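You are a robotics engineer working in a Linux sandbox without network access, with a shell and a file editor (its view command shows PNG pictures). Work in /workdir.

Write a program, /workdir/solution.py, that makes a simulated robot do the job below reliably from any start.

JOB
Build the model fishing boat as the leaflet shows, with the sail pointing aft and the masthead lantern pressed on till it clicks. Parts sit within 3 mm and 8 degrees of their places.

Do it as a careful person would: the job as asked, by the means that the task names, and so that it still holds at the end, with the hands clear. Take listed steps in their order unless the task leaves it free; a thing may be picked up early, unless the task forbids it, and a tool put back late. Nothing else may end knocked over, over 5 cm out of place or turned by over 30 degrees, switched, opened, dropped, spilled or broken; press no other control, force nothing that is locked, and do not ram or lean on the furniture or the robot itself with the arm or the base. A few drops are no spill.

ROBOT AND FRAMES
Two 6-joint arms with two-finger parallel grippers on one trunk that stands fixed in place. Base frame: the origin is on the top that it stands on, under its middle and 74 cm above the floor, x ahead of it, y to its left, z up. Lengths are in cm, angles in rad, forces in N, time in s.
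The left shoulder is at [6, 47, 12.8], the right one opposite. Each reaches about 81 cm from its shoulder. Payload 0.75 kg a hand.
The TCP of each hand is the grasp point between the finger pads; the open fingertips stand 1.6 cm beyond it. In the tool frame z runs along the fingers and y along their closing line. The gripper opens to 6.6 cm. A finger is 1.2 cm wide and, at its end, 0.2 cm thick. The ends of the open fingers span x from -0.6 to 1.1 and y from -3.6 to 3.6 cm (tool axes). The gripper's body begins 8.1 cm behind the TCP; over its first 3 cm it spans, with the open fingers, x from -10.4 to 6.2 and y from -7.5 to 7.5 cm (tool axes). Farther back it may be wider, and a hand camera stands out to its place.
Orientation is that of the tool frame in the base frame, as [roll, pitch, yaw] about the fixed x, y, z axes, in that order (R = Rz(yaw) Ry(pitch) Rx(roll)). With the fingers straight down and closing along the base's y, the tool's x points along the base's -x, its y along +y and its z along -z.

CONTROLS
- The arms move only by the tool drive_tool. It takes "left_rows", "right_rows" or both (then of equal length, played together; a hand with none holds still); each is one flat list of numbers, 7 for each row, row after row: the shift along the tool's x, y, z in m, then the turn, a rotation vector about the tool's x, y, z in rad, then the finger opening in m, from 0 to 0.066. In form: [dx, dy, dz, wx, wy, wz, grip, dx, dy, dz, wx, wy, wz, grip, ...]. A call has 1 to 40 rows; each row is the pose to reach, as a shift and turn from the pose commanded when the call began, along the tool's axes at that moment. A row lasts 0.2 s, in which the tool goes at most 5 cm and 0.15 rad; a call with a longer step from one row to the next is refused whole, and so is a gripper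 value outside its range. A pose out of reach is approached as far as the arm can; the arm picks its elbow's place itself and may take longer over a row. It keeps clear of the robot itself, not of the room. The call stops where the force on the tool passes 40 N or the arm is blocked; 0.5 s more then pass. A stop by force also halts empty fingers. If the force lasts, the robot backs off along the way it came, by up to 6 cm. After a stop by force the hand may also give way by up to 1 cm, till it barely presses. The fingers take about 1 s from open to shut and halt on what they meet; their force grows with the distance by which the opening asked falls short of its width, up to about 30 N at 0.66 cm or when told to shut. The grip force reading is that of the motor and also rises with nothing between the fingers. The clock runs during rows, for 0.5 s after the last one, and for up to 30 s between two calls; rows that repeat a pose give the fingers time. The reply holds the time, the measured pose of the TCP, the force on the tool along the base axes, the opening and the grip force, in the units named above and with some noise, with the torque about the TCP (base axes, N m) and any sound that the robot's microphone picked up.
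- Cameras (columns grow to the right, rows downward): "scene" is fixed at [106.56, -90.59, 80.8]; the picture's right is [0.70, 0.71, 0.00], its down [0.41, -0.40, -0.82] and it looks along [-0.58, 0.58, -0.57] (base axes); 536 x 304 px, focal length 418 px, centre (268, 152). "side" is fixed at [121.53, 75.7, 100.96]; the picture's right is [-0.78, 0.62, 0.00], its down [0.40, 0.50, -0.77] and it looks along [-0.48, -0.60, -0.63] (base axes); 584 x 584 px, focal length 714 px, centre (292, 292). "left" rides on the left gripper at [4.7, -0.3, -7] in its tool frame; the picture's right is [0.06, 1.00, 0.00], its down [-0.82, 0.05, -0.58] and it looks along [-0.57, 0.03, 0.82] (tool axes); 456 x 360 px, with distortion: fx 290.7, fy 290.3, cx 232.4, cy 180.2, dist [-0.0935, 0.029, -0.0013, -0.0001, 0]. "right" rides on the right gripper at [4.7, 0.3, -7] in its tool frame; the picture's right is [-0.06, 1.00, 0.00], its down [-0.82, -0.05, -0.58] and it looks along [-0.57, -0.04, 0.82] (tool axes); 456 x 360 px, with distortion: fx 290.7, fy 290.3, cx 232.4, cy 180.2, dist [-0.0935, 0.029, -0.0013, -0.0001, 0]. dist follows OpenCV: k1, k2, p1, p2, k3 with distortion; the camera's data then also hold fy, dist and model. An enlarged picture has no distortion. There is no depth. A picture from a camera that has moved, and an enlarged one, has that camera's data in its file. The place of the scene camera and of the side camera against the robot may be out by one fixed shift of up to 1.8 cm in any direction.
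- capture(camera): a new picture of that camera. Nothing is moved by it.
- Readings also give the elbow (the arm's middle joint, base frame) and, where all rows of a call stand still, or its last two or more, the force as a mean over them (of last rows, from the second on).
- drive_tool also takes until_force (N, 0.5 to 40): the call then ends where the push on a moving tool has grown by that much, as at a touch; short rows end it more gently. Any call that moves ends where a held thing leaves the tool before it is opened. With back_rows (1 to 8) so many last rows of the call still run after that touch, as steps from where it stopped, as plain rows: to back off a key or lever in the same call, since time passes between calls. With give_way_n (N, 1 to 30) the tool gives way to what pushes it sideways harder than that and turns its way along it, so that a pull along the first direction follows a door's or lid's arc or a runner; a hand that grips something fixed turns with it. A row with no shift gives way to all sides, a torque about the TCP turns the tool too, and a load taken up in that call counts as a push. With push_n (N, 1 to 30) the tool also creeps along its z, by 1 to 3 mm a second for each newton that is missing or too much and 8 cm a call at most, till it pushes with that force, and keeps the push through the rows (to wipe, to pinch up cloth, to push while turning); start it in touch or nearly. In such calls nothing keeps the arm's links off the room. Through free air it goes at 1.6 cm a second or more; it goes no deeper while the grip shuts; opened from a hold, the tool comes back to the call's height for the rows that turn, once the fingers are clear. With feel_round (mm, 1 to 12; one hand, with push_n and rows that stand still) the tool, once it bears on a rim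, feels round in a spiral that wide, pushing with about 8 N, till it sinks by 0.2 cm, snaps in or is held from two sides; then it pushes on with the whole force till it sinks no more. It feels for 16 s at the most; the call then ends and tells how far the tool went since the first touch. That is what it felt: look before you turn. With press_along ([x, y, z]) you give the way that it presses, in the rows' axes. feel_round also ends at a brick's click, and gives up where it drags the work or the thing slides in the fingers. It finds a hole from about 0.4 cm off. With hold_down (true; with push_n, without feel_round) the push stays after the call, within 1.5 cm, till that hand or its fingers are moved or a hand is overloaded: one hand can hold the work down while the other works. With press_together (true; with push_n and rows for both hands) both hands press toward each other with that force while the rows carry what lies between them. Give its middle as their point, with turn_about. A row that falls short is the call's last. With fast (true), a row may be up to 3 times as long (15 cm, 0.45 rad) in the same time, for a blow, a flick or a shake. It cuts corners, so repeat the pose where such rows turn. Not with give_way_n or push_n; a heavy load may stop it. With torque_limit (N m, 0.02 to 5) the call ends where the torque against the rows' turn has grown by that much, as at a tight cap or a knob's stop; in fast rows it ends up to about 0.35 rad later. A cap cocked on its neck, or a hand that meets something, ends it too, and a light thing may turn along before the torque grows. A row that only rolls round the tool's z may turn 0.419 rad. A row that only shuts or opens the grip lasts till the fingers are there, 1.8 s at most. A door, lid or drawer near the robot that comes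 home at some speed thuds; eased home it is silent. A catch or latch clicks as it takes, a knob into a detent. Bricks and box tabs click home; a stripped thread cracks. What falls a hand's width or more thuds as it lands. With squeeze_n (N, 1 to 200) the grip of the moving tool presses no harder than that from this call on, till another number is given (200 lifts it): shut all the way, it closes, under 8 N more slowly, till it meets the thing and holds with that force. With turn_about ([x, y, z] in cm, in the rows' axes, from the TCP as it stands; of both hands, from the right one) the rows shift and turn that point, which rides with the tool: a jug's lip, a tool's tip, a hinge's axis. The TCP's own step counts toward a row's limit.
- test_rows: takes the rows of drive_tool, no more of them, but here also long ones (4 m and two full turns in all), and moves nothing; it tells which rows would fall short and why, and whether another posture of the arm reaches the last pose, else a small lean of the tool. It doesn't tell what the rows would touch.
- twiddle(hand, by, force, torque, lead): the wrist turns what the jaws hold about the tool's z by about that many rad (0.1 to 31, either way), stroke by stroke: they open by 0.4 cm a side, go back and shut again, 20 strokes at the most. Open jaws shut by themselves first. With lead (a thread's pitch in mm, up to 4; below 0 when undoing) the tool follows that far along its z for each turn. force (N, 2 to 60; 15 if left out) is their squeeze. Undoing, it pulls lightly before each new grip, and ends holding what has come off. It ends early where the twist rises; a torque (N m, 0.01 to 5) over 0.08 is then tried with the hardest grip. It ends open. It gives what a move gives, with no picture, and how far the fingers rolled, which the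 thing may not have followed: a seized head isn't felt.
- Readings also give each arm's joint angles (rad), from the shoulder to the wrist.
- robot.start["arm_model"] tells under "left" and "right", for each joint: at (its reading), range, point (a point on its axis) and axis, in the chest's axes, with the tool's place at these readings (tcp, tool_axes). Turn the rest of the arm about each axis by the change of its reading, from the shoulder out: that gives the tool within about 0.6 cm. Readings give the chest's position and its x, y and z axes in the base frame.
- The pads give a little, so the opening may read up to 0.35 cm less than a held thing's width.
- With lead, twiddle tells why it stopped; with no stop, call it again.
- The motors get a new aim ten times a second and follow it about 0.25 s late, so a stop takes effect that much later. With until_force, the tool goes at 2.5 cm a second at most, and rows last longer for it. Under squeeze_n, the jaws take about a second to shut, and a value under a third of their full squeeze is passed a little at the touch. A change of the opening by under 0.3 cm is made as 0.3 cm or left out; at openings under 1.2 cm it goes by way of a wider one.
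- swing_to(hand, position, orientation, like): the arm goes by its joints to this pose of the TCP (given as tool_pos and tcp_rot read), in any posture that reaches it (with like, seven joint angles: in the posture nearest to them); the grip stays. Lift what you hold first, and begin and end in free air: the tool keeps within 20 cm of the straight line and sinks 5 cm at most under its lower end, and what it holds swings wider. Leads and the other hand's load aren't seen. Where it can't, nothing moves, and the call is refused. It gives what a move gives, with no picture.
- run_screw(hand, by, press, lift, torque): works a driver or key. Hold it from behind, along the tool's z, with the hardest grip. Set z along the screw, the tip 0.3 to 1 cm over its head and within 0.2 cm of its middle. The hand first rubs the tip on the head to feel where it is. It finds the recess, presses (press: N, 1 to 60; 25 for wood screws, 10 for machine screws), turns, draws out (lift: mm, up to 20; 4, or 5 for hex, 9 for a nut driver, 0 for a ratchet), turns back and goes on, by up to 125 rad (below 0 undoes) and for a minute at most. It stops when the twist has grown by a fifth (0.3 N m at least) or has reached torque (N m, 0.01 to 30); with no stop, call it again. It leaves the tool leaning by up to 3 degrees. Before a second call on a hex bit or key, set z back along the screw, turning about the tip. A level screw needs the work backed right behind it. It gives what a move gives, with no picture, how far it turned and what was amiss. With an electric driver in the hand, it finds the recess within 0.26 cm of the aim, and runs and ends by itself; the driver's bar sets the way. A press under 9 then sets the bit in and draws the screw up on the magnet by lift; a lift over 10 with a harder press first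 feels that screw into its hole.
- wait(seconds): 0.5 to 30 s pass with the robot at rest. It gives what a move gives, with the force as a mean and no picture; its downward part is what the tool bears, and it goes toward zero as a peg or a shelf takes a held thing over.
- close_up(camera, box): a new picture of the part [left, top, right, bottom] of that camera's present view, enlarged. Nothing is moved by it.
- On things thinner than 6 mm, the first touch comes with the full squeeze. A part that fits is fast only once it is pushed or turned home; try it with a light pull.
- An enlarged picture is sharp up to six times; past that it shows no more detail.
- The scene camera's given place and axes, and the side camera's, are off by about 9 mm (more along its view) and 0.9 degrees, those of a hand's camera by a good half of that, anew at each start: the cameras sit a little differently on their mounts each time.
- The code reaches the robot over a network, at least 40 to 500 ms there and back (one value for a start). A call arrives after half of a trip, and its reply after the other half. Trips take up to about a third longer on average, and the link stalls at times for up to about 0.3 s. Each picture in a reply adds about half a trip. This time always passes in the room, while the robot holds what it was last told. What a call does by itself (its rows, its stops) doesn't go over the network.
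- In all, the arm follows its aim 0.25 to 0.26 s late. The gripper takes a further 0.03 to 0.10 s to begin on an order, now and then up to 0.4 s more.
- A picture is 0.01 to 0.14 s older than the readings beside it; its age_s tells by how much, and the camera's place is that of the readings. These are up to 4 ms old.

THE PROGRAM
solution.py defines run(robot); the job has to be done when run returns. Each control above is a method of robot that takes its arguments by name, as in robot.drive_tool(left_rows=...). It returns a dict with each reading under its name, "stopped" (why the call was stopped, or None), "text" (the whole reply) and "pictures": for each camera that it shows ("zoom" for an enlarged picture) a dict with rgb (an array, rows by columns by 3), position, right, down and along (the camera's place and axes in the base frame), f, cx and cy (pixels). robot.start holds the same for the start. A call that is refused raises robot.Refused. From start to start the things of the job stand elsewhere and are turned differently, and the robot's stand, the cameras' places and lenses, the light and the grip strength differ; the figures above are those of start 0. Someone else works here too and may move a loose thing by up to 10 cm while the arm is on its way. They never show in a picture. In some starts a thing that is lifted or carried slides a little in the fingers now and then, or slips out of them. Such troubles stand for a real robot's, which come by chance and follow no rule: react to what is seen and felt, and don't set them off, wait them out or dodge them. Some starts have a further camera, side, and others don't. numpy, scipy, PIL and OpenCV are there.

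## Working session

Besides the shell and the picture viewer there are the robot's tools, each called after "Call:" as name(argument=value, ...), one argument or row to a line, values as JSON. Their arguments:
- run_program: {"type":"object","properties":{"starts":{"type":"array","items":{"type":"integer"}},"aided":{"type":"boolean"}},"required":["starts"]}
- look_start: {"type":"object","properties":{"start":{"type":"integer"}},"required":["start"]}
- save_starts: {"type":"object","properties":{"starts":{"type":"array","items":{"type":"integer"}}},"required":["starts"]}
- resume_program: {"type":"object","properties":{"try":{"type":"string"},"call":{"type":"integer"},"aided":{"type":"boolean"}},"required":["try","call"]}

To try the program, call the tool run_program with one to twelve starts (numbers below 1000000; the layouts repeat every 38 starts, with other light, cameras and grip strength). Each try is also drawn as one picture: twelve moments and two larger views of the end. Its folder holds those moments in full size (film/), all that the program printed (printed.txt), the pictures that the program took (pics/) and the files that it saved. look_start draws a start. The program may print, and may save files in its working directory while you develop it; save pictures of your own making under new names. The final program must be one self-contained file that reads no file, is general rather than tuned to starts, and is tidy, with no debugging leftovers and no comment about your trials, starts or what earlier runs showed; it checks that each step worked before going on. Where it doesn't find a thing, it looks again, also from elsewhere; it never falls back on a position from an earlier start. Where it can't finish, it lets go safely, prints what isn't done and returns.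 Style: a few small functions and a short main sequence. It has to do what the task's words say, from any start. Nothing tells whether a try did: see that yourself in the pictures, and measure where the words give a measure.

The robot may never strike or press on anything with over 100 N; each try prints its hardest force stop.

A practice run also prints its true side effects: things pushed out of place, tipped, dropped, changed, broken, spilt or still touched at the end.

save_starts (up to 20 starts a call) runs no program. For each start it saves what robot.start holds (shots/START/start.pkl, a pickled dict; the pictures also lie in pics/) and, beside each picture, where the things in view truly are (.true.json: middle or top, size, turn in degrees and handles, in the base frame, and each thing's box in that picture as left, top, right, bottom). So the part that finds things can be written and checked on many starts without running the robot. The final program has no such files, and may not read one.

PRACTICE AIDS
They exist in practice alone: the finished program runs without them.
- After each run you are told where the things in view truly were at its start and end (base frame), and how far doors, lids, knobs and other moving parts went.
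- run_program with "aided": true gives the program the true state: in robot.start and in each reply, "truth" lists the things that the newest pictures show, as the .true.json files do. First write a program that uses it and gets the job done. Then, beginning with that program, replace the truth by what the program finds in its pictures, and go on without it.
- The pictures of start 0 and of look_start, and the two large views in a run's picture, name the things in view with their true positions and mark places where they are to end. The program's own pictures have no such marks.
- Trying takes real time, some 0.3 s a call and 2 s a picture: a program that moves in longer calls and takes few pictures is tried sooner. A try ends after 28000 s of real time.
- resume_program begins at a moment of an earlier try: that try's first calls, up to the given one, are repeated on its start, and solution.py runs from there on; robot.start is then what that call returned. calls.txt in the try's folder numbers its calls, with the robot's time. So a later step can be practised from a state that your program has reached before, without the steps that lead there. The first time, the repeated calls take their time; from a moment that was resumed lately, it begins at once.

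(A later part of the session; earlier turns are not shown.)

```bash
cd /workdir; python - <<'E'
import json,glob,pickle
for s in range(38):
    th={}
    for f in glob.glob(f'/workdir/shots/{s}/pics/*.true.json'):
        for t in json.load(open(f))['things']: th[t['name']]=t
    d=pickle.load(open(f'shots/{s}/start.pkl','rb'))
    g=lambda n:(th[n]['centre'][:2],th[n]['yaw']) if n in th else None
    print(s,len(th),'hull',g('model boat hull'),'cab',g('cabin block'),'fm',g('foremast'),'leaf',g('boat leaflet'),list(d['pictures']),d['left_tool_pos'],d['right_tool_pos'],d['chest position'],d['arm_model']['left']['point'][0], d['pictures']['scene']['position'],d['pictures']['side']['position'] if 'side' in d['pictures'] else '')
E
cat > solution.py <<'E'
def run(robot):
    for cam,box in [("scene",[205,45,340,185]),("scene",[210,55,275,120]),("scene",[270,55,335,120]),("scene",[220,110,285,175]),("scene",[270,100,335,165]),("scene",[290,135,380,215]),("scene",[220,195,350,304]),("scene",[355,90,455,175]),("side",[330,145,550,370]),("side",[250,265,380,395]),("side",[130,220,290,340]),("side",[340,355,520,535])]:
        r=robot.close_up(camera=cam,box=box)
        p=r['pictures']['zoom']
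        print(r['text'],{k:(v if k!='rgb' else v.shape) for k,v in p.items()})
E
```

```text
0 16 hull ([49.0, -5.0], 90.0) cab ([47.8, -39.9], 93.0) fm ([43.4, 24.2], 91.0) leaf ([19.3, -1.6], 91.0) ['scene', 'right', 'left', 'side'] [32.49, 13.66, 27.0] [30.34, -74.02, 23.1] [-0.03, 0.0, 12.8] [6.0, 47.0, -4.8] [106.56 -90.59  80.8 ] [121.53  75.7  100.96]
1 16 hull ([49.3, -1.9], -170.0) cab ([44.9, -26.0], 86.0) fm ([47.1, 34.0], 89.0) leaf ([19.8, 0.0], 90.0) ['scene', 'right', 'left', 'side'] [31.48, 15.85, 24.04] [34.35, -69.76, 23.2] [0.01, 0.01, 12.8] [6.0, 47.0, -4.8] [107.44  43.08  93.64] [ 89.83 -78.57  93.94]
2 16 hull ([49.4, -7.8], -7.0) cab ([44.5, -36.7], 86.0) fm ([43.6, 21.8], 90.0) leaf ([18.9, -0.4], 98.0) ['scene', 'right', 'left', 'side'] [33.07, 12.19, 27.26] [31.69, -15.4, 24.0] [-0.0, 0.0, 12.81] [6.0, 47.0, -4.8] [64.68 46.97 86.99] [113.84 -83.51  85.73]
3 16 hull ([49.0, -5.0], 90.0) cab ([44.2, -37.8], 77.0) fm ([44.9, 23.5], 86.0) leaf ([20.8, -14.3], 86.0) ['scene', 'right', 'left', 'side'] [33.18, 11.7, 26.34] [31.72, -15.38, 27.38] [-0.01, 0.0, 12.81] [6.0, 47.0, -4.8] [106.69  78.94  94.42] [ 99.6  -59.57  72.99]
4 16 hull ([44.0, 0.0], 90.0) cab ([41.8, -34.6], 95.0) fm ([39.1, 26.3], 90.0) leaf ([21.6, -9.9], 82.0) ['scene', 'right', 'left', 'side'] [32.32, 14.05, 23.96] [33.13, -12.1, 23.93] [0.01, -0.0, 12.81] [6.0, 47.0, -4.8] [105.6   38.09  77.51] [107.47 -67.04 105.04]
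5 16 hull ([49.0, 5.0], 90.0) cab ([45.2, -32.6], 99.0) fm ([45.7, 33.7], 86.0) leaf ([20.2, -3.1], 100.0) ['scene', 'right', 'left', 'side'] [31.46, 16.08, 28.26] [34.4, -7.97, 23.9] [-0.01, -0.02, 12.82] [6.0, 47.0, -4.8] [107.35 -51.02  63.32] [99.15 94.36 93.96]
6 16 hull ([51.6, -6.3], 165.0) cab ([43.0, -33.2], 89.0) fm ([43.7, 29.4], 87.0) leaf ([20.9, -7.0], 86.0) ['scene', 'right', 'left', 'side'] [27.09, 9.87, 28.67] [32.92, -12.55, 23.98] [0.02, -0.0, 12.79] [6.0, 47.0, -4.8] [101.18 -58.23  62.38] [93.83 67.57 62.32]
7 16 hull ([49.0, -5.0], 90.0) cab ([44.5, -40.6], 88.0) fm ([44.8, 23.4], 95.0) leaf ([20.3, -8.5], 79.0) ['scene', 'right', 'left', 'side'] [33.75, 10.03, 23.9] [29.97, -74.4, 23.3] [-0.0, -0.01, 12.81] [6.0, 47.0, -4.8] [126.12  24.92  81.54] [  70.22 -100.83   81.64]
8 16 hull ([49.0, -5.0], 90.0) cab ([46.9, -38.5], 96.0) fm ([43.5, 21.0], 90.0) leaf ([20.9, -9.1], 102.0) ['scene', 'right', 'left', 'side'] [33.94, 9.41, 23.86] [30.12, -74.36, 27.04] [-0.01, 0.02, 12.81] [6.0, 47.0, -4.8] [102.2  -88.89  82.41] [ 70.86  42.73 102.1 ]
9 16 hull ([49.1, -12.1], 17.0) cab ([47.5, -41.0], 89.0) fm ([46.3, 22.7], 89.0) leaf ([19.7, -10.0], 86.0) ['scene', 'right', 'left', 'side'] [34.71, 5.8, 23.95] [28.65, -75.48, 23.03] [-0.01, -0.0, 12.79] [6.0, 47.0, -4.8] [117.11  47.81  73.68] [ 112.36 -127.75   92.02]
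10 16 hull ([49.0, 0.0], 90.0) cab ([47.1, -33.0], 85.0) fm ([44.6, 29.6], 82.0) leaf ([18.6, -5.5], 92.0) ['scene', 'right', 'left', 'side'] [33.39, 11.19, 23.93] [31.54, -15.9, 28.54] [-0.01, -0.0, 12.8] [6.0, 47.0, -4.8] [114.63 -70.89  98.72] [102.41  78.73 102.71]
11 16 hull ([50.9, -12.1], 177.0) cab ([45.1, -36.5], 94.0) fm ([46.9, 22.7], 92.0) leaf ([19.6, -12.8], 85.0) ['scene', 'right', 'left', 'side'] [32.68, 13.14, 23.99] [34.2, -24.0, 24.17] [0.0, -0.03, 12.79] [6.0, 47.0, -4.8] [94.41 44.27 80.3 ] [ 87.25 -56.89  78.18]
12 16 hull ([49.0, -5.0], 90.0) cab ([47.9, -39.8], 99.0) fm ([45.1, 24.0], 90.0) leaf ([18.2, -0.4], 95.0) ['scene', 'right', 'left', 'side'] [28.13, 6.33, 27.34] [32.53, -13.58, 23.91] [0.01, 0.01, 12.79] [6.0, 47.0, -4.8] [70.38 55.54 80.3 ] [ 97.23 -64.66  64.79]
13 16 hull ([49.0, -5.0], 90.0) cab ([45.5, -37.6], 88.0) fm ([43.5, 21.0], 90.0) leaf ([18.4, -7.8], 89.0) ['scene', 'right', 'left', 'side'] [32.53, 13.62, 23.94] [29.94, -74.37, 22.95] [0.01, 0.02, 12.79] [6.0, 47.0, -4.8] [ 97.63 -96.91  75.7 ] [82.53 61.57 75.32]
14 16 hull ([48.7, -9.6], 168.0) cab ([44.0, -35.9], 80.0) fm ([46.1, 23.3], 85.0) leaf ([19.0, -3.8], 91.0) ['scene', 'right', 'left', 'side'] [34.25, 8.24, 23.96] [28.98, -20.32, 31.49] [0.0, -0.02, 12.78] [6.0, 47.0, -4.8] [109.   -55.24  62.3 ] [85.44 64.53 62.18]
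15 16 hull ([47.6, -12.5], -22.0) cab ([44.6, -40.0], 87.0) fm ([45.0, 22.9], 97.0) leaf ([18.1, -6.1], 93.0) ['scene', 'right', 'left', 'side'] [34.38, 7.51, 24.0] [28.8, -75.3, 23.35] [0.0, -0.03, 12.8] [6.0, 47.0, -4.8] [109.26 -92.04  73.2 ] [103.02  56.84  72.87]
16 16 hull ([49.0, -5.0], 90.0) cab ([43.2, -36.8], 88.0) fm ([43.5, 21.0], 90.0) leaf ([19.1, -12.1], 81.0) ['scene', 'right', 'left', 'side'] [33.28, 11.46, 23.87] [34.75, -23.09, 23.97] [-0.01, -0.0, 12.78] [6.0, 47.0, -4.8] [94.65 41.2  82.35] [ 87.44 -67.7   69.39]
17 16 hull ([51.3, 2.8], -9.0) cab ([46.9, -27.7], 84.0) fm ([43.5, 31.0], 90.0) leaf ([18.9, 3.7], 96.0) ['scene', 'right', 'left', 'side'] [32.36, 13.9, 24.01] [34.3, -69.81, 23.17] [-0.0, 0.01, 12.81] [6.0, 47.0, -4.8] [109.75 -76.34  83.01] [109.21  83.99 104.14]
18 16 hull ([49.0, -5.0], 90.0) cab ([43.6, -37.6], 91.0) fm ([43.7, 23.1], 90.0) leaf ([19.9, -8.1], 90.0) ['scene', 'right', 'left', 'side'] [34.25, 8.08, 23.85] [30.31, -74.02, 23.09] [-0.0, 0.01, 12.81] [6.0, 47.0, -4.8] [117.42  37.96  80.27] [102.23 -66.27  99.73]
19 16 hull ([54.0, -9.6], -3.0) cab ([44.6, -41.9], 92.0) fm ([45.2, 22.6], 90.0) leaf ([23.3, -16.6], 82.0) ['scene', 'right', 'left', 'side'] [33.71, 10.38, 23.96] [31.63, -15.46, 24.05] [-0.01, -0.02, 12.8] [6.0, 47.0, -4.8] [101.59  43.4   77.95] [ 98.26 -87.26 101.42]
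20 16 hull ([49.0, -6.8], 170.0) cab ([47.0, -32.3], 90.0) fm ([43.8, 28.3], 86.0) leaf ([20.4, 3.6], 88.0) ['scene', 'right', 'left', 'side'] [31.93, 15.01, 26.38] [31.88, -72.56, 23.24] [-0.0, 0.01, 12.8] [6.0, 47.0, -4.8] [108.55 -93.34  69.84] [76.89 68.01 78.95]
21 14 hull ([49.0, -5.0], 90.0) cab ([45.2, -36.9], 79.0) fm ([47.5, 23.9], 88.0) leaf None ['scene', 'right', 'left', 'side'] [34.7, 69.33, 23.08] [30.17, -74.15, 23.25] [-0.0, 0.0, 12.81] [6.0, 47.0, -4.8] [ 99.77 -92.38  82.38] [116.98  65.75  95.43]
22 16 hull ([44.6, -2.4], 25.0) cab ([41.2, -29.6], 89.0) fm ([41.1, 33.0], 89.0) leaf ([16.0, -8.2], 88.0) ['scene', 'right', 'left', 'side'] [32.84, 12.84, 24.02] [31.85, -15.11, 27.39] [0.01, -0.01, 12.8] [6.0, 47.0, -4.8] [102.21  72.82 108.  ] [ 97.56 -64.27 108.05]
23 16 hull ([51.8, -10.9], -162.0) cab ([47.4, -40.7], 99.0) fm ([45.5, 24.8], 86.0) leaf ([18.7, -6.2], 90.0) ['scene', 'right', 'left', 'side'] [32.73, 13.05, 23.97] [29.71, -74.56, 23.14] [-0.0, -0.0, 12.81] [6.0, 47.0, -4.8] [110.78 -78.89  86.55] [95.74 57.51 80.02]
24 16 hull ([49.0, -5.0], 90.0) cab ([47.5, -42.8], 105.0) fm ([43.6, 24.6], 89.0) leaf ([20.1, -2.7], 95.0) ['scene', 'right', 'left', 'side'] [34.74, 69.48, 27.43] [29.84, -18.96, 29.06] [-0.0, -0.0, 12.79] [6.0, 47.0, -4.8] [108.5   69.89  90.42] [116.13 -39.34  90.5 ]
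25 16 hull ([49.0, -5.0], 90.0) cab ([44.6, -38.2], 88.0) fm ([44.6, 21.9], 89.0) leaf ([18.7, -8.8], 93.0) ['scene', 'right', 'left', 'side'] [33.53, 10.79, 23.92] [29.92, -74.4, 23.05] [0.01, 0.0, 12.81] [6.0, 47.0, -4.8] [ 91.91 -99.53  74.  ] [98.66 88.52 92.34]
26 14 hull ([49.0, -5.0], 90.0) cab ([47.7, -38.4], 94.0) fm ([43.5, 21.0], 90.0) leaf None ['scene', 'right', 'left', 'side'] [34.85, 69.15, 23.16] [30.02, -74.31, 23.19] [0.0, -0.01, 12.81] [6.0, 47.0, -4.8] [105.12  67.16 105.79] [101.91 -65.34 112.32]
27 16 hull ([49.0, -5.0], 90.0) cab ([44.8, -42.5], 100.0) fm ([46.7, 22.6], 87.0) leaf ([20.7, -12.4], 89.0) ['scene', 'right', 'left', 'side'] [33.91, 9.42, 23.86] [32.03, -14.84, 27.29] [-0.01, -0.0, 12.79] [6.0, 47.0, -4.8] [102.54 -63.41  66.57] [93.92 57.62 66.45]
28 16 hull ([50.5, -6.9], -174.0) cab ([43.9, -38.7], 92.0) fm ([45.7, 23.6], 87.0) leaf ([18.6, -4.8], 87.0) ['scene', 'right', 'left', 'side'] [32.86, 12.82, 24.0] [32.3, -14.16, 24.07] [0.01, -0.0, 12.81] [6.0, 47.0, -4.8] [102.97  39.22  77.66] [109.48 109.89 120.53]
29 16 hull ([49.0, -5.0], 90.0) cab ([47.3, -39.9], 91.0) fm ([43.8, 22.0], 88.0) leaf ([18.3, -12.7], 82.0) ['scene', 'right', 'left', 'side'] [34.01, 9.03, 23.84] [29.82, -74.51, 23.12] [-0.01, 0.01, 12.8] [6.0, 47.0, -4.8] [113.27  20.57  95.47] [ 75.93 -99.64  82.33]
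30 16 hull ([49.0, -5.0], 90.0) cab ([44.7, -39.7], 98.0) fm ([44.2, 23.2], 93.0) leaf ([20.5, -13.8], 98.0) ['scene', 'right', 'left', 'side'] [34.43, 7.59, 23.86] [30.41, -74.08, 25.55] [0.01, 0.02, 12.83] [6.0, 47.0, -4.8] [ 95.12 -93.33  80.08] [91.1  90.21 98.12]
31 16 hull ([50.1, -11.5], -172.0) cab ([47.2, -43.2], 100.0) fm ([45.6, 22.0], 89.0) leaf ([19.7, -4.3], 89.0) ['scene', 'right', 'left', 'side'] [34.06, 8.75, 23.98] [35.23, -22.33, 24.06] [0.01, -0.0, 12.79] [6.0, 47.0, -4.8] [97.93 45.03 76.75] [ 96.04 -71.48  62.48]
32 16 hull ([48.9, -12.7], -13.0) cab ([45.2, -37.2], 90.0) fm ([43.5, 21.0], 90.0) leaf ([18.2, -10.1], 91.0) ['scene', 'right', 'left', 'side'] [34.5, 7.34, 23.92] [28.93, -75.25, 23.07] [0.01, -0.0, 12.79] [6.0, 47.0, -4.8] [101.07 -99.32  70.78] [89.11 94.48 87.83]
33 16 hull ([50.4, -12.7], -22.0) cab ([44.0, -40.0], 90.0) fm ([44.9, 22.1], 88.0) leaf ([19.9, -0.8], 89.0) ['scene', 'right', 'left', 'side'] [33.85, 9.8, 26.67] [34.04, -24.13, 24.06] [-0.0, -0.01, 12.79] [6.0, 47.0, -4.8] [99.92 87.69 83.81] [ 82.5  -72.5   65.06]
34 16 hull ([53.6, -3.4], 22.0) cab ([44.4, -31.4], 91.0) fm ([46.9, 34.6], 86.0) leaf ([19.9, 3.0], 78.0) ['scene', 'right', 'left', 'side'] [31.62, 72.77, 23.09] [32.83, -12.85, 23.97] [0.01, -0.01, 12.82] [6.0, 47.0, -4.8] [111.98  82.05  75.32] [106.5  -84.76  94.35]
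35 16 hull ([50.9, -3.7], 12.0) cab ([45.7, -31.7], 88.0) fm ([45.2, 26.5], 95.0) leaf ([21.1, -5.3], 94.0) ['scene', 'right', 'left', 'side'] [33.6, 10.72, 23.99] [32.25, -72.13, 23.15] [0.01, -0.0, 12.79] [6.0, 47.0, -4.8] [115.78 -82.35  75.65] [109.96  88.09  94.27]
36 16 hull ([49.0, 0.0], 90.0) cab ([46.7, -33.1], 86.0) fm ([45.3, 26.8], 91.0) leaf ([20.4, 1.4], 96.0) ['scene', 'right', 'left', 'side'] [32.74, 71.63, 22.98] [32.69, -13.21, 23.97] [0.0, -0.01, 12.8] [6.0, 47.0, -4.8] [119.4  -43.88  75.12] [ 82.04  74.03 101.69]
37 16 hull ([44.0, 0.0], 90.0) cab ([39.5, -33.7], 91.0) fm ([41.3, 28.5], 94.0) leaf ([19.8, -10.7], 98.0) ['scene', 'right', 'left', 'side'] [33.12, 12.07, 23.89] [32.23, -14.32, 23.94] [-0.0, -0.0, 12.81] [6.0, 47.0, -4.8] [ 90.79 -59.41  67.62] [114.61  83.26  87.14]
```

Call:
run_program(
  starts=[0],
  aided=true,
)

```text
start 0: the program ran to its end; ended at 3 s after 12 calls; force stops 0; side effects: none; picture: runs/003_start0/film.png
truly, at the start (base frame, cm): model boat hull middle [49.0, -5.0, 6.2], turned 90.0 degrees; cabin block middle [47.8, -39.9, 1.7], turned 93.0 degrees; wheelhouse block middle [47.3, -30.9, 1.9], turned 93.0 degrees; wheelhouse roof middle [56.3, -39.5, 1.7], turned 93.0 degrees; boat funnel middle [55.3, -30.5, 3.1], turned 93.0 degrees; red side lantern middle [64.4, -41.1, 1.4], turned 93.0 degrees; green side lantern middle [64.1, -35.6, 1.4], turned 93.0 degrees; model lifebuoy middle [63.8, -29.6, 1.0], turned 93.0 degrees; foremast middle [43.4, 24.2, 6.5], turned 91.0 degrees; mizzen sail middle [43.2, 32.7, 6.0], turned 91.0 degrees; hatch cover middle [51.8, 24.9, 1.4], turned 91.0 degrees; model capstan middle [51.6, 34.4, 1.8], turned 91.0 degrees; lookout barrel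 middle [60.3, 25.1, 1.2], turned 91.0 degrees; masthead lantern middle [60.1, 34.6, 1.6], turned 91.0 degrees; boat leaflet middle [19.3, -1.6, 13.3], turned 91.0 degrees; teal parts tray middle [51.7, 29.4, 1.2], turned 91.0 degrees
truly, at the end (base frame, cm): model boat hull middle [49.0, -5.0, 6.2], turned 90.0 degrees; cabin block middle [47.8, -39.9, 1.7], turned 93.0 degrees; wheelhouse block middle [47.3, -30.9, 1.9], turned 93.0 degrees; wheelhouse roof middle [56.3, -39.5, 1.7], turned 93.0 degrees; boat funnel middle [55.3, -30.5, 3.1], turned 93.0 degrees; red side lantern middle [64.4, -41.1, 1.4], turned 93.0 degrees; green side lantern middle [64.1, -35.6, 1.4], turned 93.0 degrees; model lifebuoy middle [63.8, -29.6, 1.0], turned 93.0 degrees; foremast middle [43.4, 24.2, 6.5], turned 91.0 degrees; mizzen sail middle [43.2, 32.7, 6.0], turned 91.0 degrees; hatch cover middle [51.8, 24.9, 1.4], turned 91.0 degrees; model capstan middle [51.6, 34.4, 1.8], turned 91.0 degrees; lookout barrel middle [60.3, 25.1, 1.2], turned 91.0 degrees; masthead lantern middle [60.1, 34.6, 1.6], turned 91.0 degrees; boat leaflet middle [19.3, -1.6, 13.3], turned 91.0 degrees; teal parts tray middle [51.7, 29.4, 1.2], turned 91.0 degrees
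0.5747]), 'f': 1953.2, 'cx': 340.5, 'cy': 196.4, 'age_s': 0.026, 'rgb': (304, 536, 3)}
4.68 times; it has an f, cx and cy of its own {'position': array([106.56, -90.59,  80.8 ]), 'right': array([0.7039, 0.7103, 0.    ]), 'down': array([ 0.4082, -0.4045, -0.8184]), 'along': array([-0.5813,  0.5761, -0.5747]), 'f': 1953.2, 'cx': 106.6, 'cy': 243.2, 'age_s': 0.026, 'rgb': (304, 536, 3)}
3.80 times; it has an f, cx and cy of its own {'position': array([106.56, -90.59,  80.8 ]), 'right': array([0.7039, 0.7103, 0.    ]), 'down': array([ 0.4082, -0.4045, -0.8184]), 'along': array([-0.5813,  0.5761, -0.5747]), 'f': 1586.9, 'cx': 13.4, 'cy': 64.6, 'age_s': 0.038, 'rgb': (304, 536, 3)}
2.79 times; it has an f, cx and cy of its own {'position': array([106.56, -90.59,  80.8 ]), 'right': array([0.7039, 0.7103, 0.    ]), 'down': array([ 0.4082, -0.4045, -0.8184]), 'along': array([-0.5813,  0.5761, -0.5747]), 'f': 1164.7, 'cx': 220.6, 'cy': -119.9, 'age_s': 0.047, 'rgb': (304, 536, 3)}
3.58 times; it has an f, cx and cy of its own {'position': array([106.56, -90.59,  80.8 ]), 'right': array([0.7039, 0.7103, 0.    ]), 'down': array([ 0.4082, -0.4045, -0.8184]), 'along': array([-0.5813,  0.5761, -0.5747]), 'f': 1493.6, 'cx': -222.0, 'cy': 221.7, 'age_s': 0.05, 'rgb': (304, 536, 3)}
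2.60 times; it has an f, cx and cy of its own {'position': array([121.53,  75.7 , 100.96]), 'right': array([-0.7814,  0.624 ,  0.    ]), 'down': array([ 0.396 ,  0.4958, -0.7729]), 'along': array([-0.4823, -0.604 , -0.6345]), 'f': 1853.7, 'cx': -92.1, 'cy': 381.5, 'age_s': 0.033, 'rgb': (584, 584, 3)}
4.49 times; it has an f, cx and cy of its own {'position': array([121.53,  75.7 , 100.96]), 'right': array([-0.7814,  0.624 ,  0.    ]), 'down': array([ 0.396 ,  0.4958, -0.7729]), 'along': array([-0.4823, -0.604 , -0.6345]), 'f': 3208.3, 'cx': 188.7, 'cy': 121.3, 'age_s': 0.045, 'rgb': (584, 584, 3)}
3.65 times; it has an f, cx and cy of its own {'position': array([121.53,  75.7 , 100.96]), 'right': array([-0.7814,  0.624 ,  0.    ]), 'down': array([ 0.396 ,  0.4958, -0.7729]), 'along': array([-0.4823, -0.604 , -0.6345]), 'f': 2606.7, 'cx': 591.3, 'cy': 335.8, 'age_s': 0.035, 'rgb': (584, 584, 3)}
3.24 times; it has an f, cx and cy of its own {'position': array([121.53,  75.7 , 100.96]), 'right': array([-0.7814,  0.624 ,  0.    ]), 'down': array([ 0.396 ,  0.4958, -0.7729]), 'along': array([-0.4823, -0.604 , -0.6345]), 'f': 2317.1, 'cx': -155.7, 'cy': -204.4, 'age_s': 0.047, 'rgb': (584, 584, 3)}
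```

```bash
cd /workdir; ls -R runs/003_start0 | head -80; cat runs/003_start0/calls.txt
```

```text
runs/003_start0:
calls.txt
film
film.png
pics
printed.txt
solution.py

runs/003_start0/film:
00_0s.png
01_0s.png
02_0s.png
03_0s.png
04_0s.png
05_0s.png
06_3s.png
07_3s.png
08_3s.png
09_3s.png
10_3s.png
11_3s.png

runs/003_start0/pics:
000_left.json
000_left.png
000_right.json
000_right.png
000_scene.json
000_scene.png
000_side.json
000_side.png
001_zoom.json
001_zoom.png
002_zoom.json
002_zoom.png
003_zoom.json
003_zoom.png
004_zoom.json
004_zoom.png
005_zoom.json
005_zoom.png
006_zoom.json
006_zoom.png
007_zoom.json
007_zoom.png
008_zoom.json
008_zoom.png
009_zoom.json
009_zoom.png
010_zoom.json
010_zoom.png
011_zoom.json
011_zoom.png
012_zoom.json
012_zoom.png
1 0.2 s close_up
2 0.4 s close_up
3 0.7 s close_up
4 1.0 s close_up
5 1.3 s close_up
6 1.6 s close_up
7 1.9 s close_up
8 2.1 s close_up
9 2.5 s close_up
10 2.7 s close_up
11 3.0 s close_up
12 3.3 s close_up
```

View /workdir/runs/003_start0/film.png

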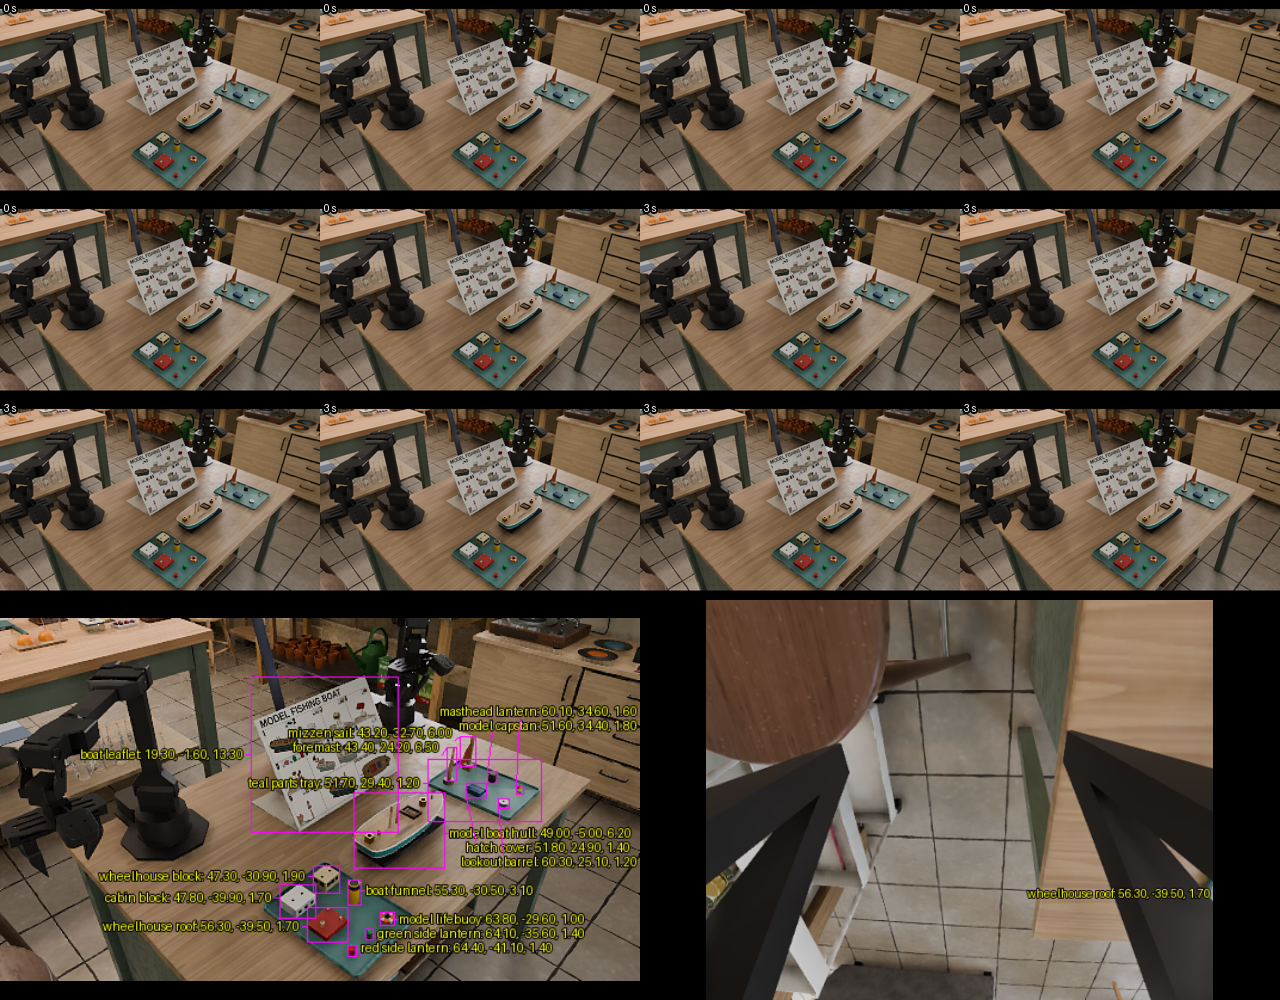

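View /workdir/runs/003_start0/pics/009_zoom.png

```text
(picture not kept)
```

View /workdir/runs/003_start0/pics/010_zoom.png

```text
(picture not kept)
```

View /workdir/runs/003_start0/pics/011_zoom.png

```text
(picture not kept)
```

View /workdir/runs/003_start0/pics/012_zoom.png

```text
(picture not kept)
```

```bash
cd /workdir; mkdir -p tmp; python - <<'E'
from PIL import Image
import pickle
for cam,(w,h) in (('scene',(402,228)),('side',(260,260))):
    n=5 if cam=='scene' else 8
    im=Image.new('RGB',(w*n,h*((38+n-1)//n)))
    for s in range(38):
        d=pickle.load(open(f'shots/{s}/start.pkl','rb'))
        p=d['pictures'][cam]
        print(s,cam,p['rgb'].shape,p['f'], d['pictures']['left']['rgb'].shape, d['pictures']['left']['f'],d['pictures']['left'].get('dist'),d['pictures']['left'].get('model'))
        im.paste(Image.fromarray(p['rgb']).resize((w,h)),((s%n)*w,(s//n)*h))
    im.save(f'tmp/all_{cam}.png')
E
```

```text
0 scene (304, 536, 3) 417.6 (360, 456, 3) 290.7 [-0.0935  0.029  -0.0013 -0.0001  0.    ] radial
1 scene (304, 536, 3) 336.7 (360, 456, 3) 290.7 [-0.0935  0.029  -0.0013 -0.0001  0.    ] radial
2 scene (304, 536, 3) 296.6 (360, 456, 3) 290.7 [-0.0935  0.029  -0.0013 -0.0001  0.    ] radial
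3 scene (304, 536, 3) 417.6 (360, 456, 3) 290.7 [-0.0935  0.029  -0.0013 -0.0001  0.    ] radial
4 scene (304, 536, 3) 407.2 (360, 456, 3) 290.7 [-0.0935  0.029  -0.0013 -0.0001  0.    ] radial
5 scene (304, 536, 3) 348.8 (360, 456, 3) 290.7 [-0.0935  0.029  -0.0013 -0.0001  0.    ] radial
6 scene (304, 536, 3) 341.4 (360, 456, 3) 290.7 [-0.0935  0.029  -0.0013 -0.0001  0.    ] radial
7 scene (304, 536, 3) 417.6 (360, 456, 3) 290.7 [-0.0935  0.029  -0.0013 -0.0001  0.    ] radial
8 scene (304, 536, 3) 417.6 (360, 456, 3) 290.7 [-0.0935  0.029  -0.0013 -0.0001  0.    ] radial
9 scene (304, 536, 3) 371.9 (360, 456, 3) 290.7 [-0.0935  0.029  -0.0013 -0.0001  0.    ] radial
10 scene (304, 536, 3) 417.6 (360, 456, 3) 290.7 [-0.0935  0.029  -0.0013 -0.0001  0.    ] radial
11 scene (304, 536, 3) 333.0 (360, 456, 3) 290.7 [-0.0935  0.029  -0.0013 -0.0001  0.    ] radial
12 scene (304, 536, 3) 295.6 (360, 456, 3) 290.7 [-0.0935  0.029  -0.0013 -0.0001  0.    ] radial
13 scene (304, 536, 3) 417.6 (360, 456, 3) 290.7 [-0.0935  0.029  -0.0013 -0.0001  0.    ] radial
14 scene (304, 536, 3) 354.8 (360, 456, 3) 290.7 [-0.0935  0.029  -0.0013 -0.0001  0.    ] radial
15 scene (304, 536, 3) 417.6 (360, 456, 3) 290.7 [-0.0935  0.029  -0.0013 -0.0001  0.    ] radial
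16 scene (304, 536, 3) 353.0 (360, 456, 3) 290.7 [-0.0935  0.029  -0.0013 -0.0001  0.    ] radial
17 scene (304, 536, 3) 417.6 (360, 456, 3) 290.7 [-0.0935  0.029  -0.0013 -0.0001  0.    ] radial
18 scene (304, 536, 3) 391.2 (360, 456, 3) 290.7 [-0.0935  0.029  -0.0013 -0.0001  0.    ] radial
19 scene (304, 536, 3) 352.1 (360, 456, 3) 290.7 [-0.0935  0.029  -0.0013 -0.0001  0.    ] radial
20 scene (304, 536, 3) 417.6 (360, 456, 3) 290.7 [-0.0935  0.029  -0.0013 -0.0001  0.    ] radial
21 scene (304, 536, 3) 417.6 (360, 456, 3) 290.7 [-0.0935  0.029  -0.0013 -0.0001  0.    ] radial
22 scene (304, 536, 3) 417.6 (360, 456, 3) 290.7 [-0.0935  0.029  -0.0013 -0.0001  0.    ] radial
23 scene (304, 536, 3) 415.0 (360, 456, 3) 290.7 [-0.0935  0.029  -0.0013 -0.0001  0.    ] radial
24 scene (304, 536, 3) 376.4 (360, 456, 3) 290.7 [-0.0935  0.029  -0.0013 -0.0001  0.    ] radial
25 scene (304, 536, 3) 417.6 (360, 456, 3) 290.7 [-0.0935  0.029  -0.0013 -0.0001  0.    ] radial
26 scene (304, 536, 3) 390.6 (360, 456, 3) 290.7 [-0.0935  0.029  -0.0013 -0.0001  0.    ] radial
27 scene (304, 536, 3) 340.2 (360, 456, 3) 290.7 [-0.0935  0.029  -0.0013 -0.0001  0.    ] radial
28 scene (304, 536, 3) 359.5 (360, 456, 3) 290.7 [-0.0935  0.029  -0.0013 -0.0001  0.    ] radial
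29 scene (304, 536, 3) 395.7 (360, 456, 3) 290.7 [-0.0935  0.029  -0.0013 -0.0001  0.    ] radial
30 scene (304, 536, 3) 417.6 (360, 456, 3) 290.7 [-0.0935  0.029  -0.0013 -0.0001  0.    ] radial
31 scene (304, 536, 3) 340.0 (360, 456, 3) 290.7 [-0.0935  0.029  -0.0013 -0.0001  0.    ] radial
32 scene (304, 536, 3) 417.6 (360, 456, 3) 290.7 [-0.0935  0.029  -0.0013 -0.0001  0.    ] radial
33 scene (304, 536, 3) 417.6 (360, 456, 3) 290.7 [-0.0935  0.029  -0.0013 -0.0001  0.    ] radial
34 scene (304, 536, 3) 374.8 (360, 456, 3) 290.7 [-0.0935  0.029  -0.0013 -0.0001  0.    ] radial
35 scene (304, 536, 3) 417.6 (360, 456, 3) 290.7 [-0.0935  0.029  -0.0013 -0.0001  0.    ] radial
36 scene (304, 536, 3) 387.6 (360, 456, 3) 290.7 [-0.0935  0.029  -0.0013 -0.0001  0.    ] radial
37 scene (304, 536, 3) 323.0 (360, 456, 3) 290.7 [-0.0935  0.029  -0.0013 -0.0001  0.    ] radial
0 side (584, 584, 3) 714.2 (360, 456, 3) 290.7 [-0.0935  0.029  -0.0013 -0.0001  0.    ] radial
1 side (584, 584, 3) 787.2 (360, 456, 3) 290.7 [-0.0935  0.029  -0.0013 -0.0001  0.    ] radial
2 side (584, 584, 3) 802.3 (360, 456, 3) 290.7 [-0.0935  0.029  -0.0013 -0.0001  0.    ] radial
3 side (584, 584, 3) 608.6 (360, 456, 3) 290.7 [-0.0935  0.029  -0.0013 -0.0001  0.    ] radial
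4 side (584, 584, 3) 802.3 (360, 456, 3) 290.7 [-0.0935  0.029  -0.0013 -0.0001  0.    ] radial
5 side (584, 584, 3) 802.3 (360, 456, 3) 290.7 [-0.0935  0.029  -0.0013 -0.0001  0.    ] radial
6 side (584, 584, 3) 511.6 (360, 456, 3) 290.7 [-0.0935  0.029  -0.0013 -0.0001  0.    ] radial
7 side (584, 584, 3) 542.6 (360, 456, 3) 290.7 [-0.0935  0.029  -0.0013 -0.0001  0.    ] radial
8 side (584, 584, 3) 616.1 (360, 456, 3) 290.7 [-0.0935  0.029  -0.0013 -0.0001  0.    ] radial
9 side (584, 584, 3) 688.1 (360, 456, 3) 290.7 [-0.0935  0.029  -0.0013 -0.0001  0.    ] radial
10 side (584, 584, 3) 737.5 (360, 456, 3) 290.7 [-0.0935  0.029  -0.0013 -0.0001  0.    ] radial
11 side (584, 584, 3) 573.2 (360, 456, 3) 290.7 [-0.0935  0.029  -0.0013 -0.0001  0.    ] radial
12 side (584, 584, 3) 613.0 (360, 456, 3) 290.7 [-0.0935  0.029  -0.0013 -0.0001  0.    ] radial
13 side (584, 584, 3) 586.3 (360, 456, 3) 290.7 [-0.0935  0.029  -0.0013 -0.0001  0.    ] radial
14 side (584, 584, 3) 566.7 (360, 456, 3) 290.7 [-0.0935  0.029  -0.0013 -0.0001  0.    ] radial
15 side (584, 584, 3) 514.6 (360, 456, 3) 290.7 [-0.0935  0.029  -0.0013 -0.0001  0.    ] radial
16 side (584, 584, 3) 619.0 (360, 456, 3) 290.7 [-0.0935  0.029  -0.0013 -0.0001  0.    ] radial
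17 side (584, 584, 3) 753.8 (360, 456, 3) 290.7 [-0.0935  0.029  -0.0013 -0.0001  0.    ] radial
18 side (584, 584, 3) 757.1 (360, 456, 3) 290.7 [-0.0935  0.029  -0.0013 -0.0001  0.    ] radial
19 side (584, 584, 3) 794.5 (360, 456, 3) 290.7 [-0.0935  0.029  -0.0013 -0.0001  0.    ] radial
20 side (584, 584, 3) 568.6 (360, 456, 3) 290.7 [-0.0935  0.029  -0.0013 -0.0001  0.    ] radial
21 side (584, 584, 3) 662.2 (360, 456, 3) 290.7 [-0.0935  0.029  -0.0013 -0.0001  0.    ] radial
22 side (584, 584, 3) 791.6 (360, 456, 3) 290.7 [-0.0935  0.029  -0.0013 -0.0001  0.    ] radial
23 side (584, 584, 3) 534.8 (360, 456, 3) 290.7 [-0.0935  0.029  -0.0013 -0.0001  0.    ] radial
24 side (584, 584, 3) 588.4 (360, 456, 3) 290.7 [-0.0935  0.029  -0.0013 -0.0001  0.    ] radial
25 side (584, 584, 3) 802.3 (360, 456, 3) 290.7 [-0.0935  0.029  -0.0013 -0.0001  0.    ] radial
26 side (584, 584, 3) 776.1 (360, 456, 3) 290.7 [-0.0935  0.029  -0.0013 -0.0001  0.    ] radial
27 side (584, 584, 3) 517.1 (360, 456, 3) 290.7 [-0.0935  0.029  -0.0013 -0.0001  0.    ] radial
28 side (584, 584, 3) 802.3 (360, 456, 3) 290.7 [-0.0935  0.029  -0.0013 -0.0001  0.    ] radial
29 side (584, 584, 3) 517.4 (360, 456, 3) 290.7 [-0.0935  0.029  -0.0013 -0.0001  0.    ] radial
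30 side (584, 584, 3) 802.3 (360, 456, 3) 290.7 [-0.0935  0.029  -0.0013 -0.0001  0.    ] radial
31 side (584, 584, 3) 630.2 (360, 456, 3) 290.7 [-0.0935  0.029  -0.0013 -0.0001  0.    ] radial
32 side (584, 584, 3) 802.3 (360, 456, 3) 290.7 [-0.0935  0.029  -0.0013 -0.0001  0.    ] radial
33 side (584, 584, 3) 586.6 (360, 456, 3) 290.7 [-0.0935  0.029  -0.0013 -0.0001  0.    ] radial
34 side (584, 584, 3) 802.3 (360, 456, 3) 290.7 [-0.0935  0.029  -0.0013 -0.0001  0.    ] radial
35 side (584, 584, 3) 789.6 (360, 456, 3) 290.7 [-0.0935  0.029  -0.0013 -0.0001  0.    ] radial
36 side (584, 584, 3) 760.5 (360, 456, 3) 290.7 [-0.0935  0.029  -0.0013 -0.0001  0.    ] radial
37 side (584, 584, 3) 738.0 (360, 456, 3) 290.7 [-0.0935  0.029  -0.0013 -0.0001  0.    ] radial
```

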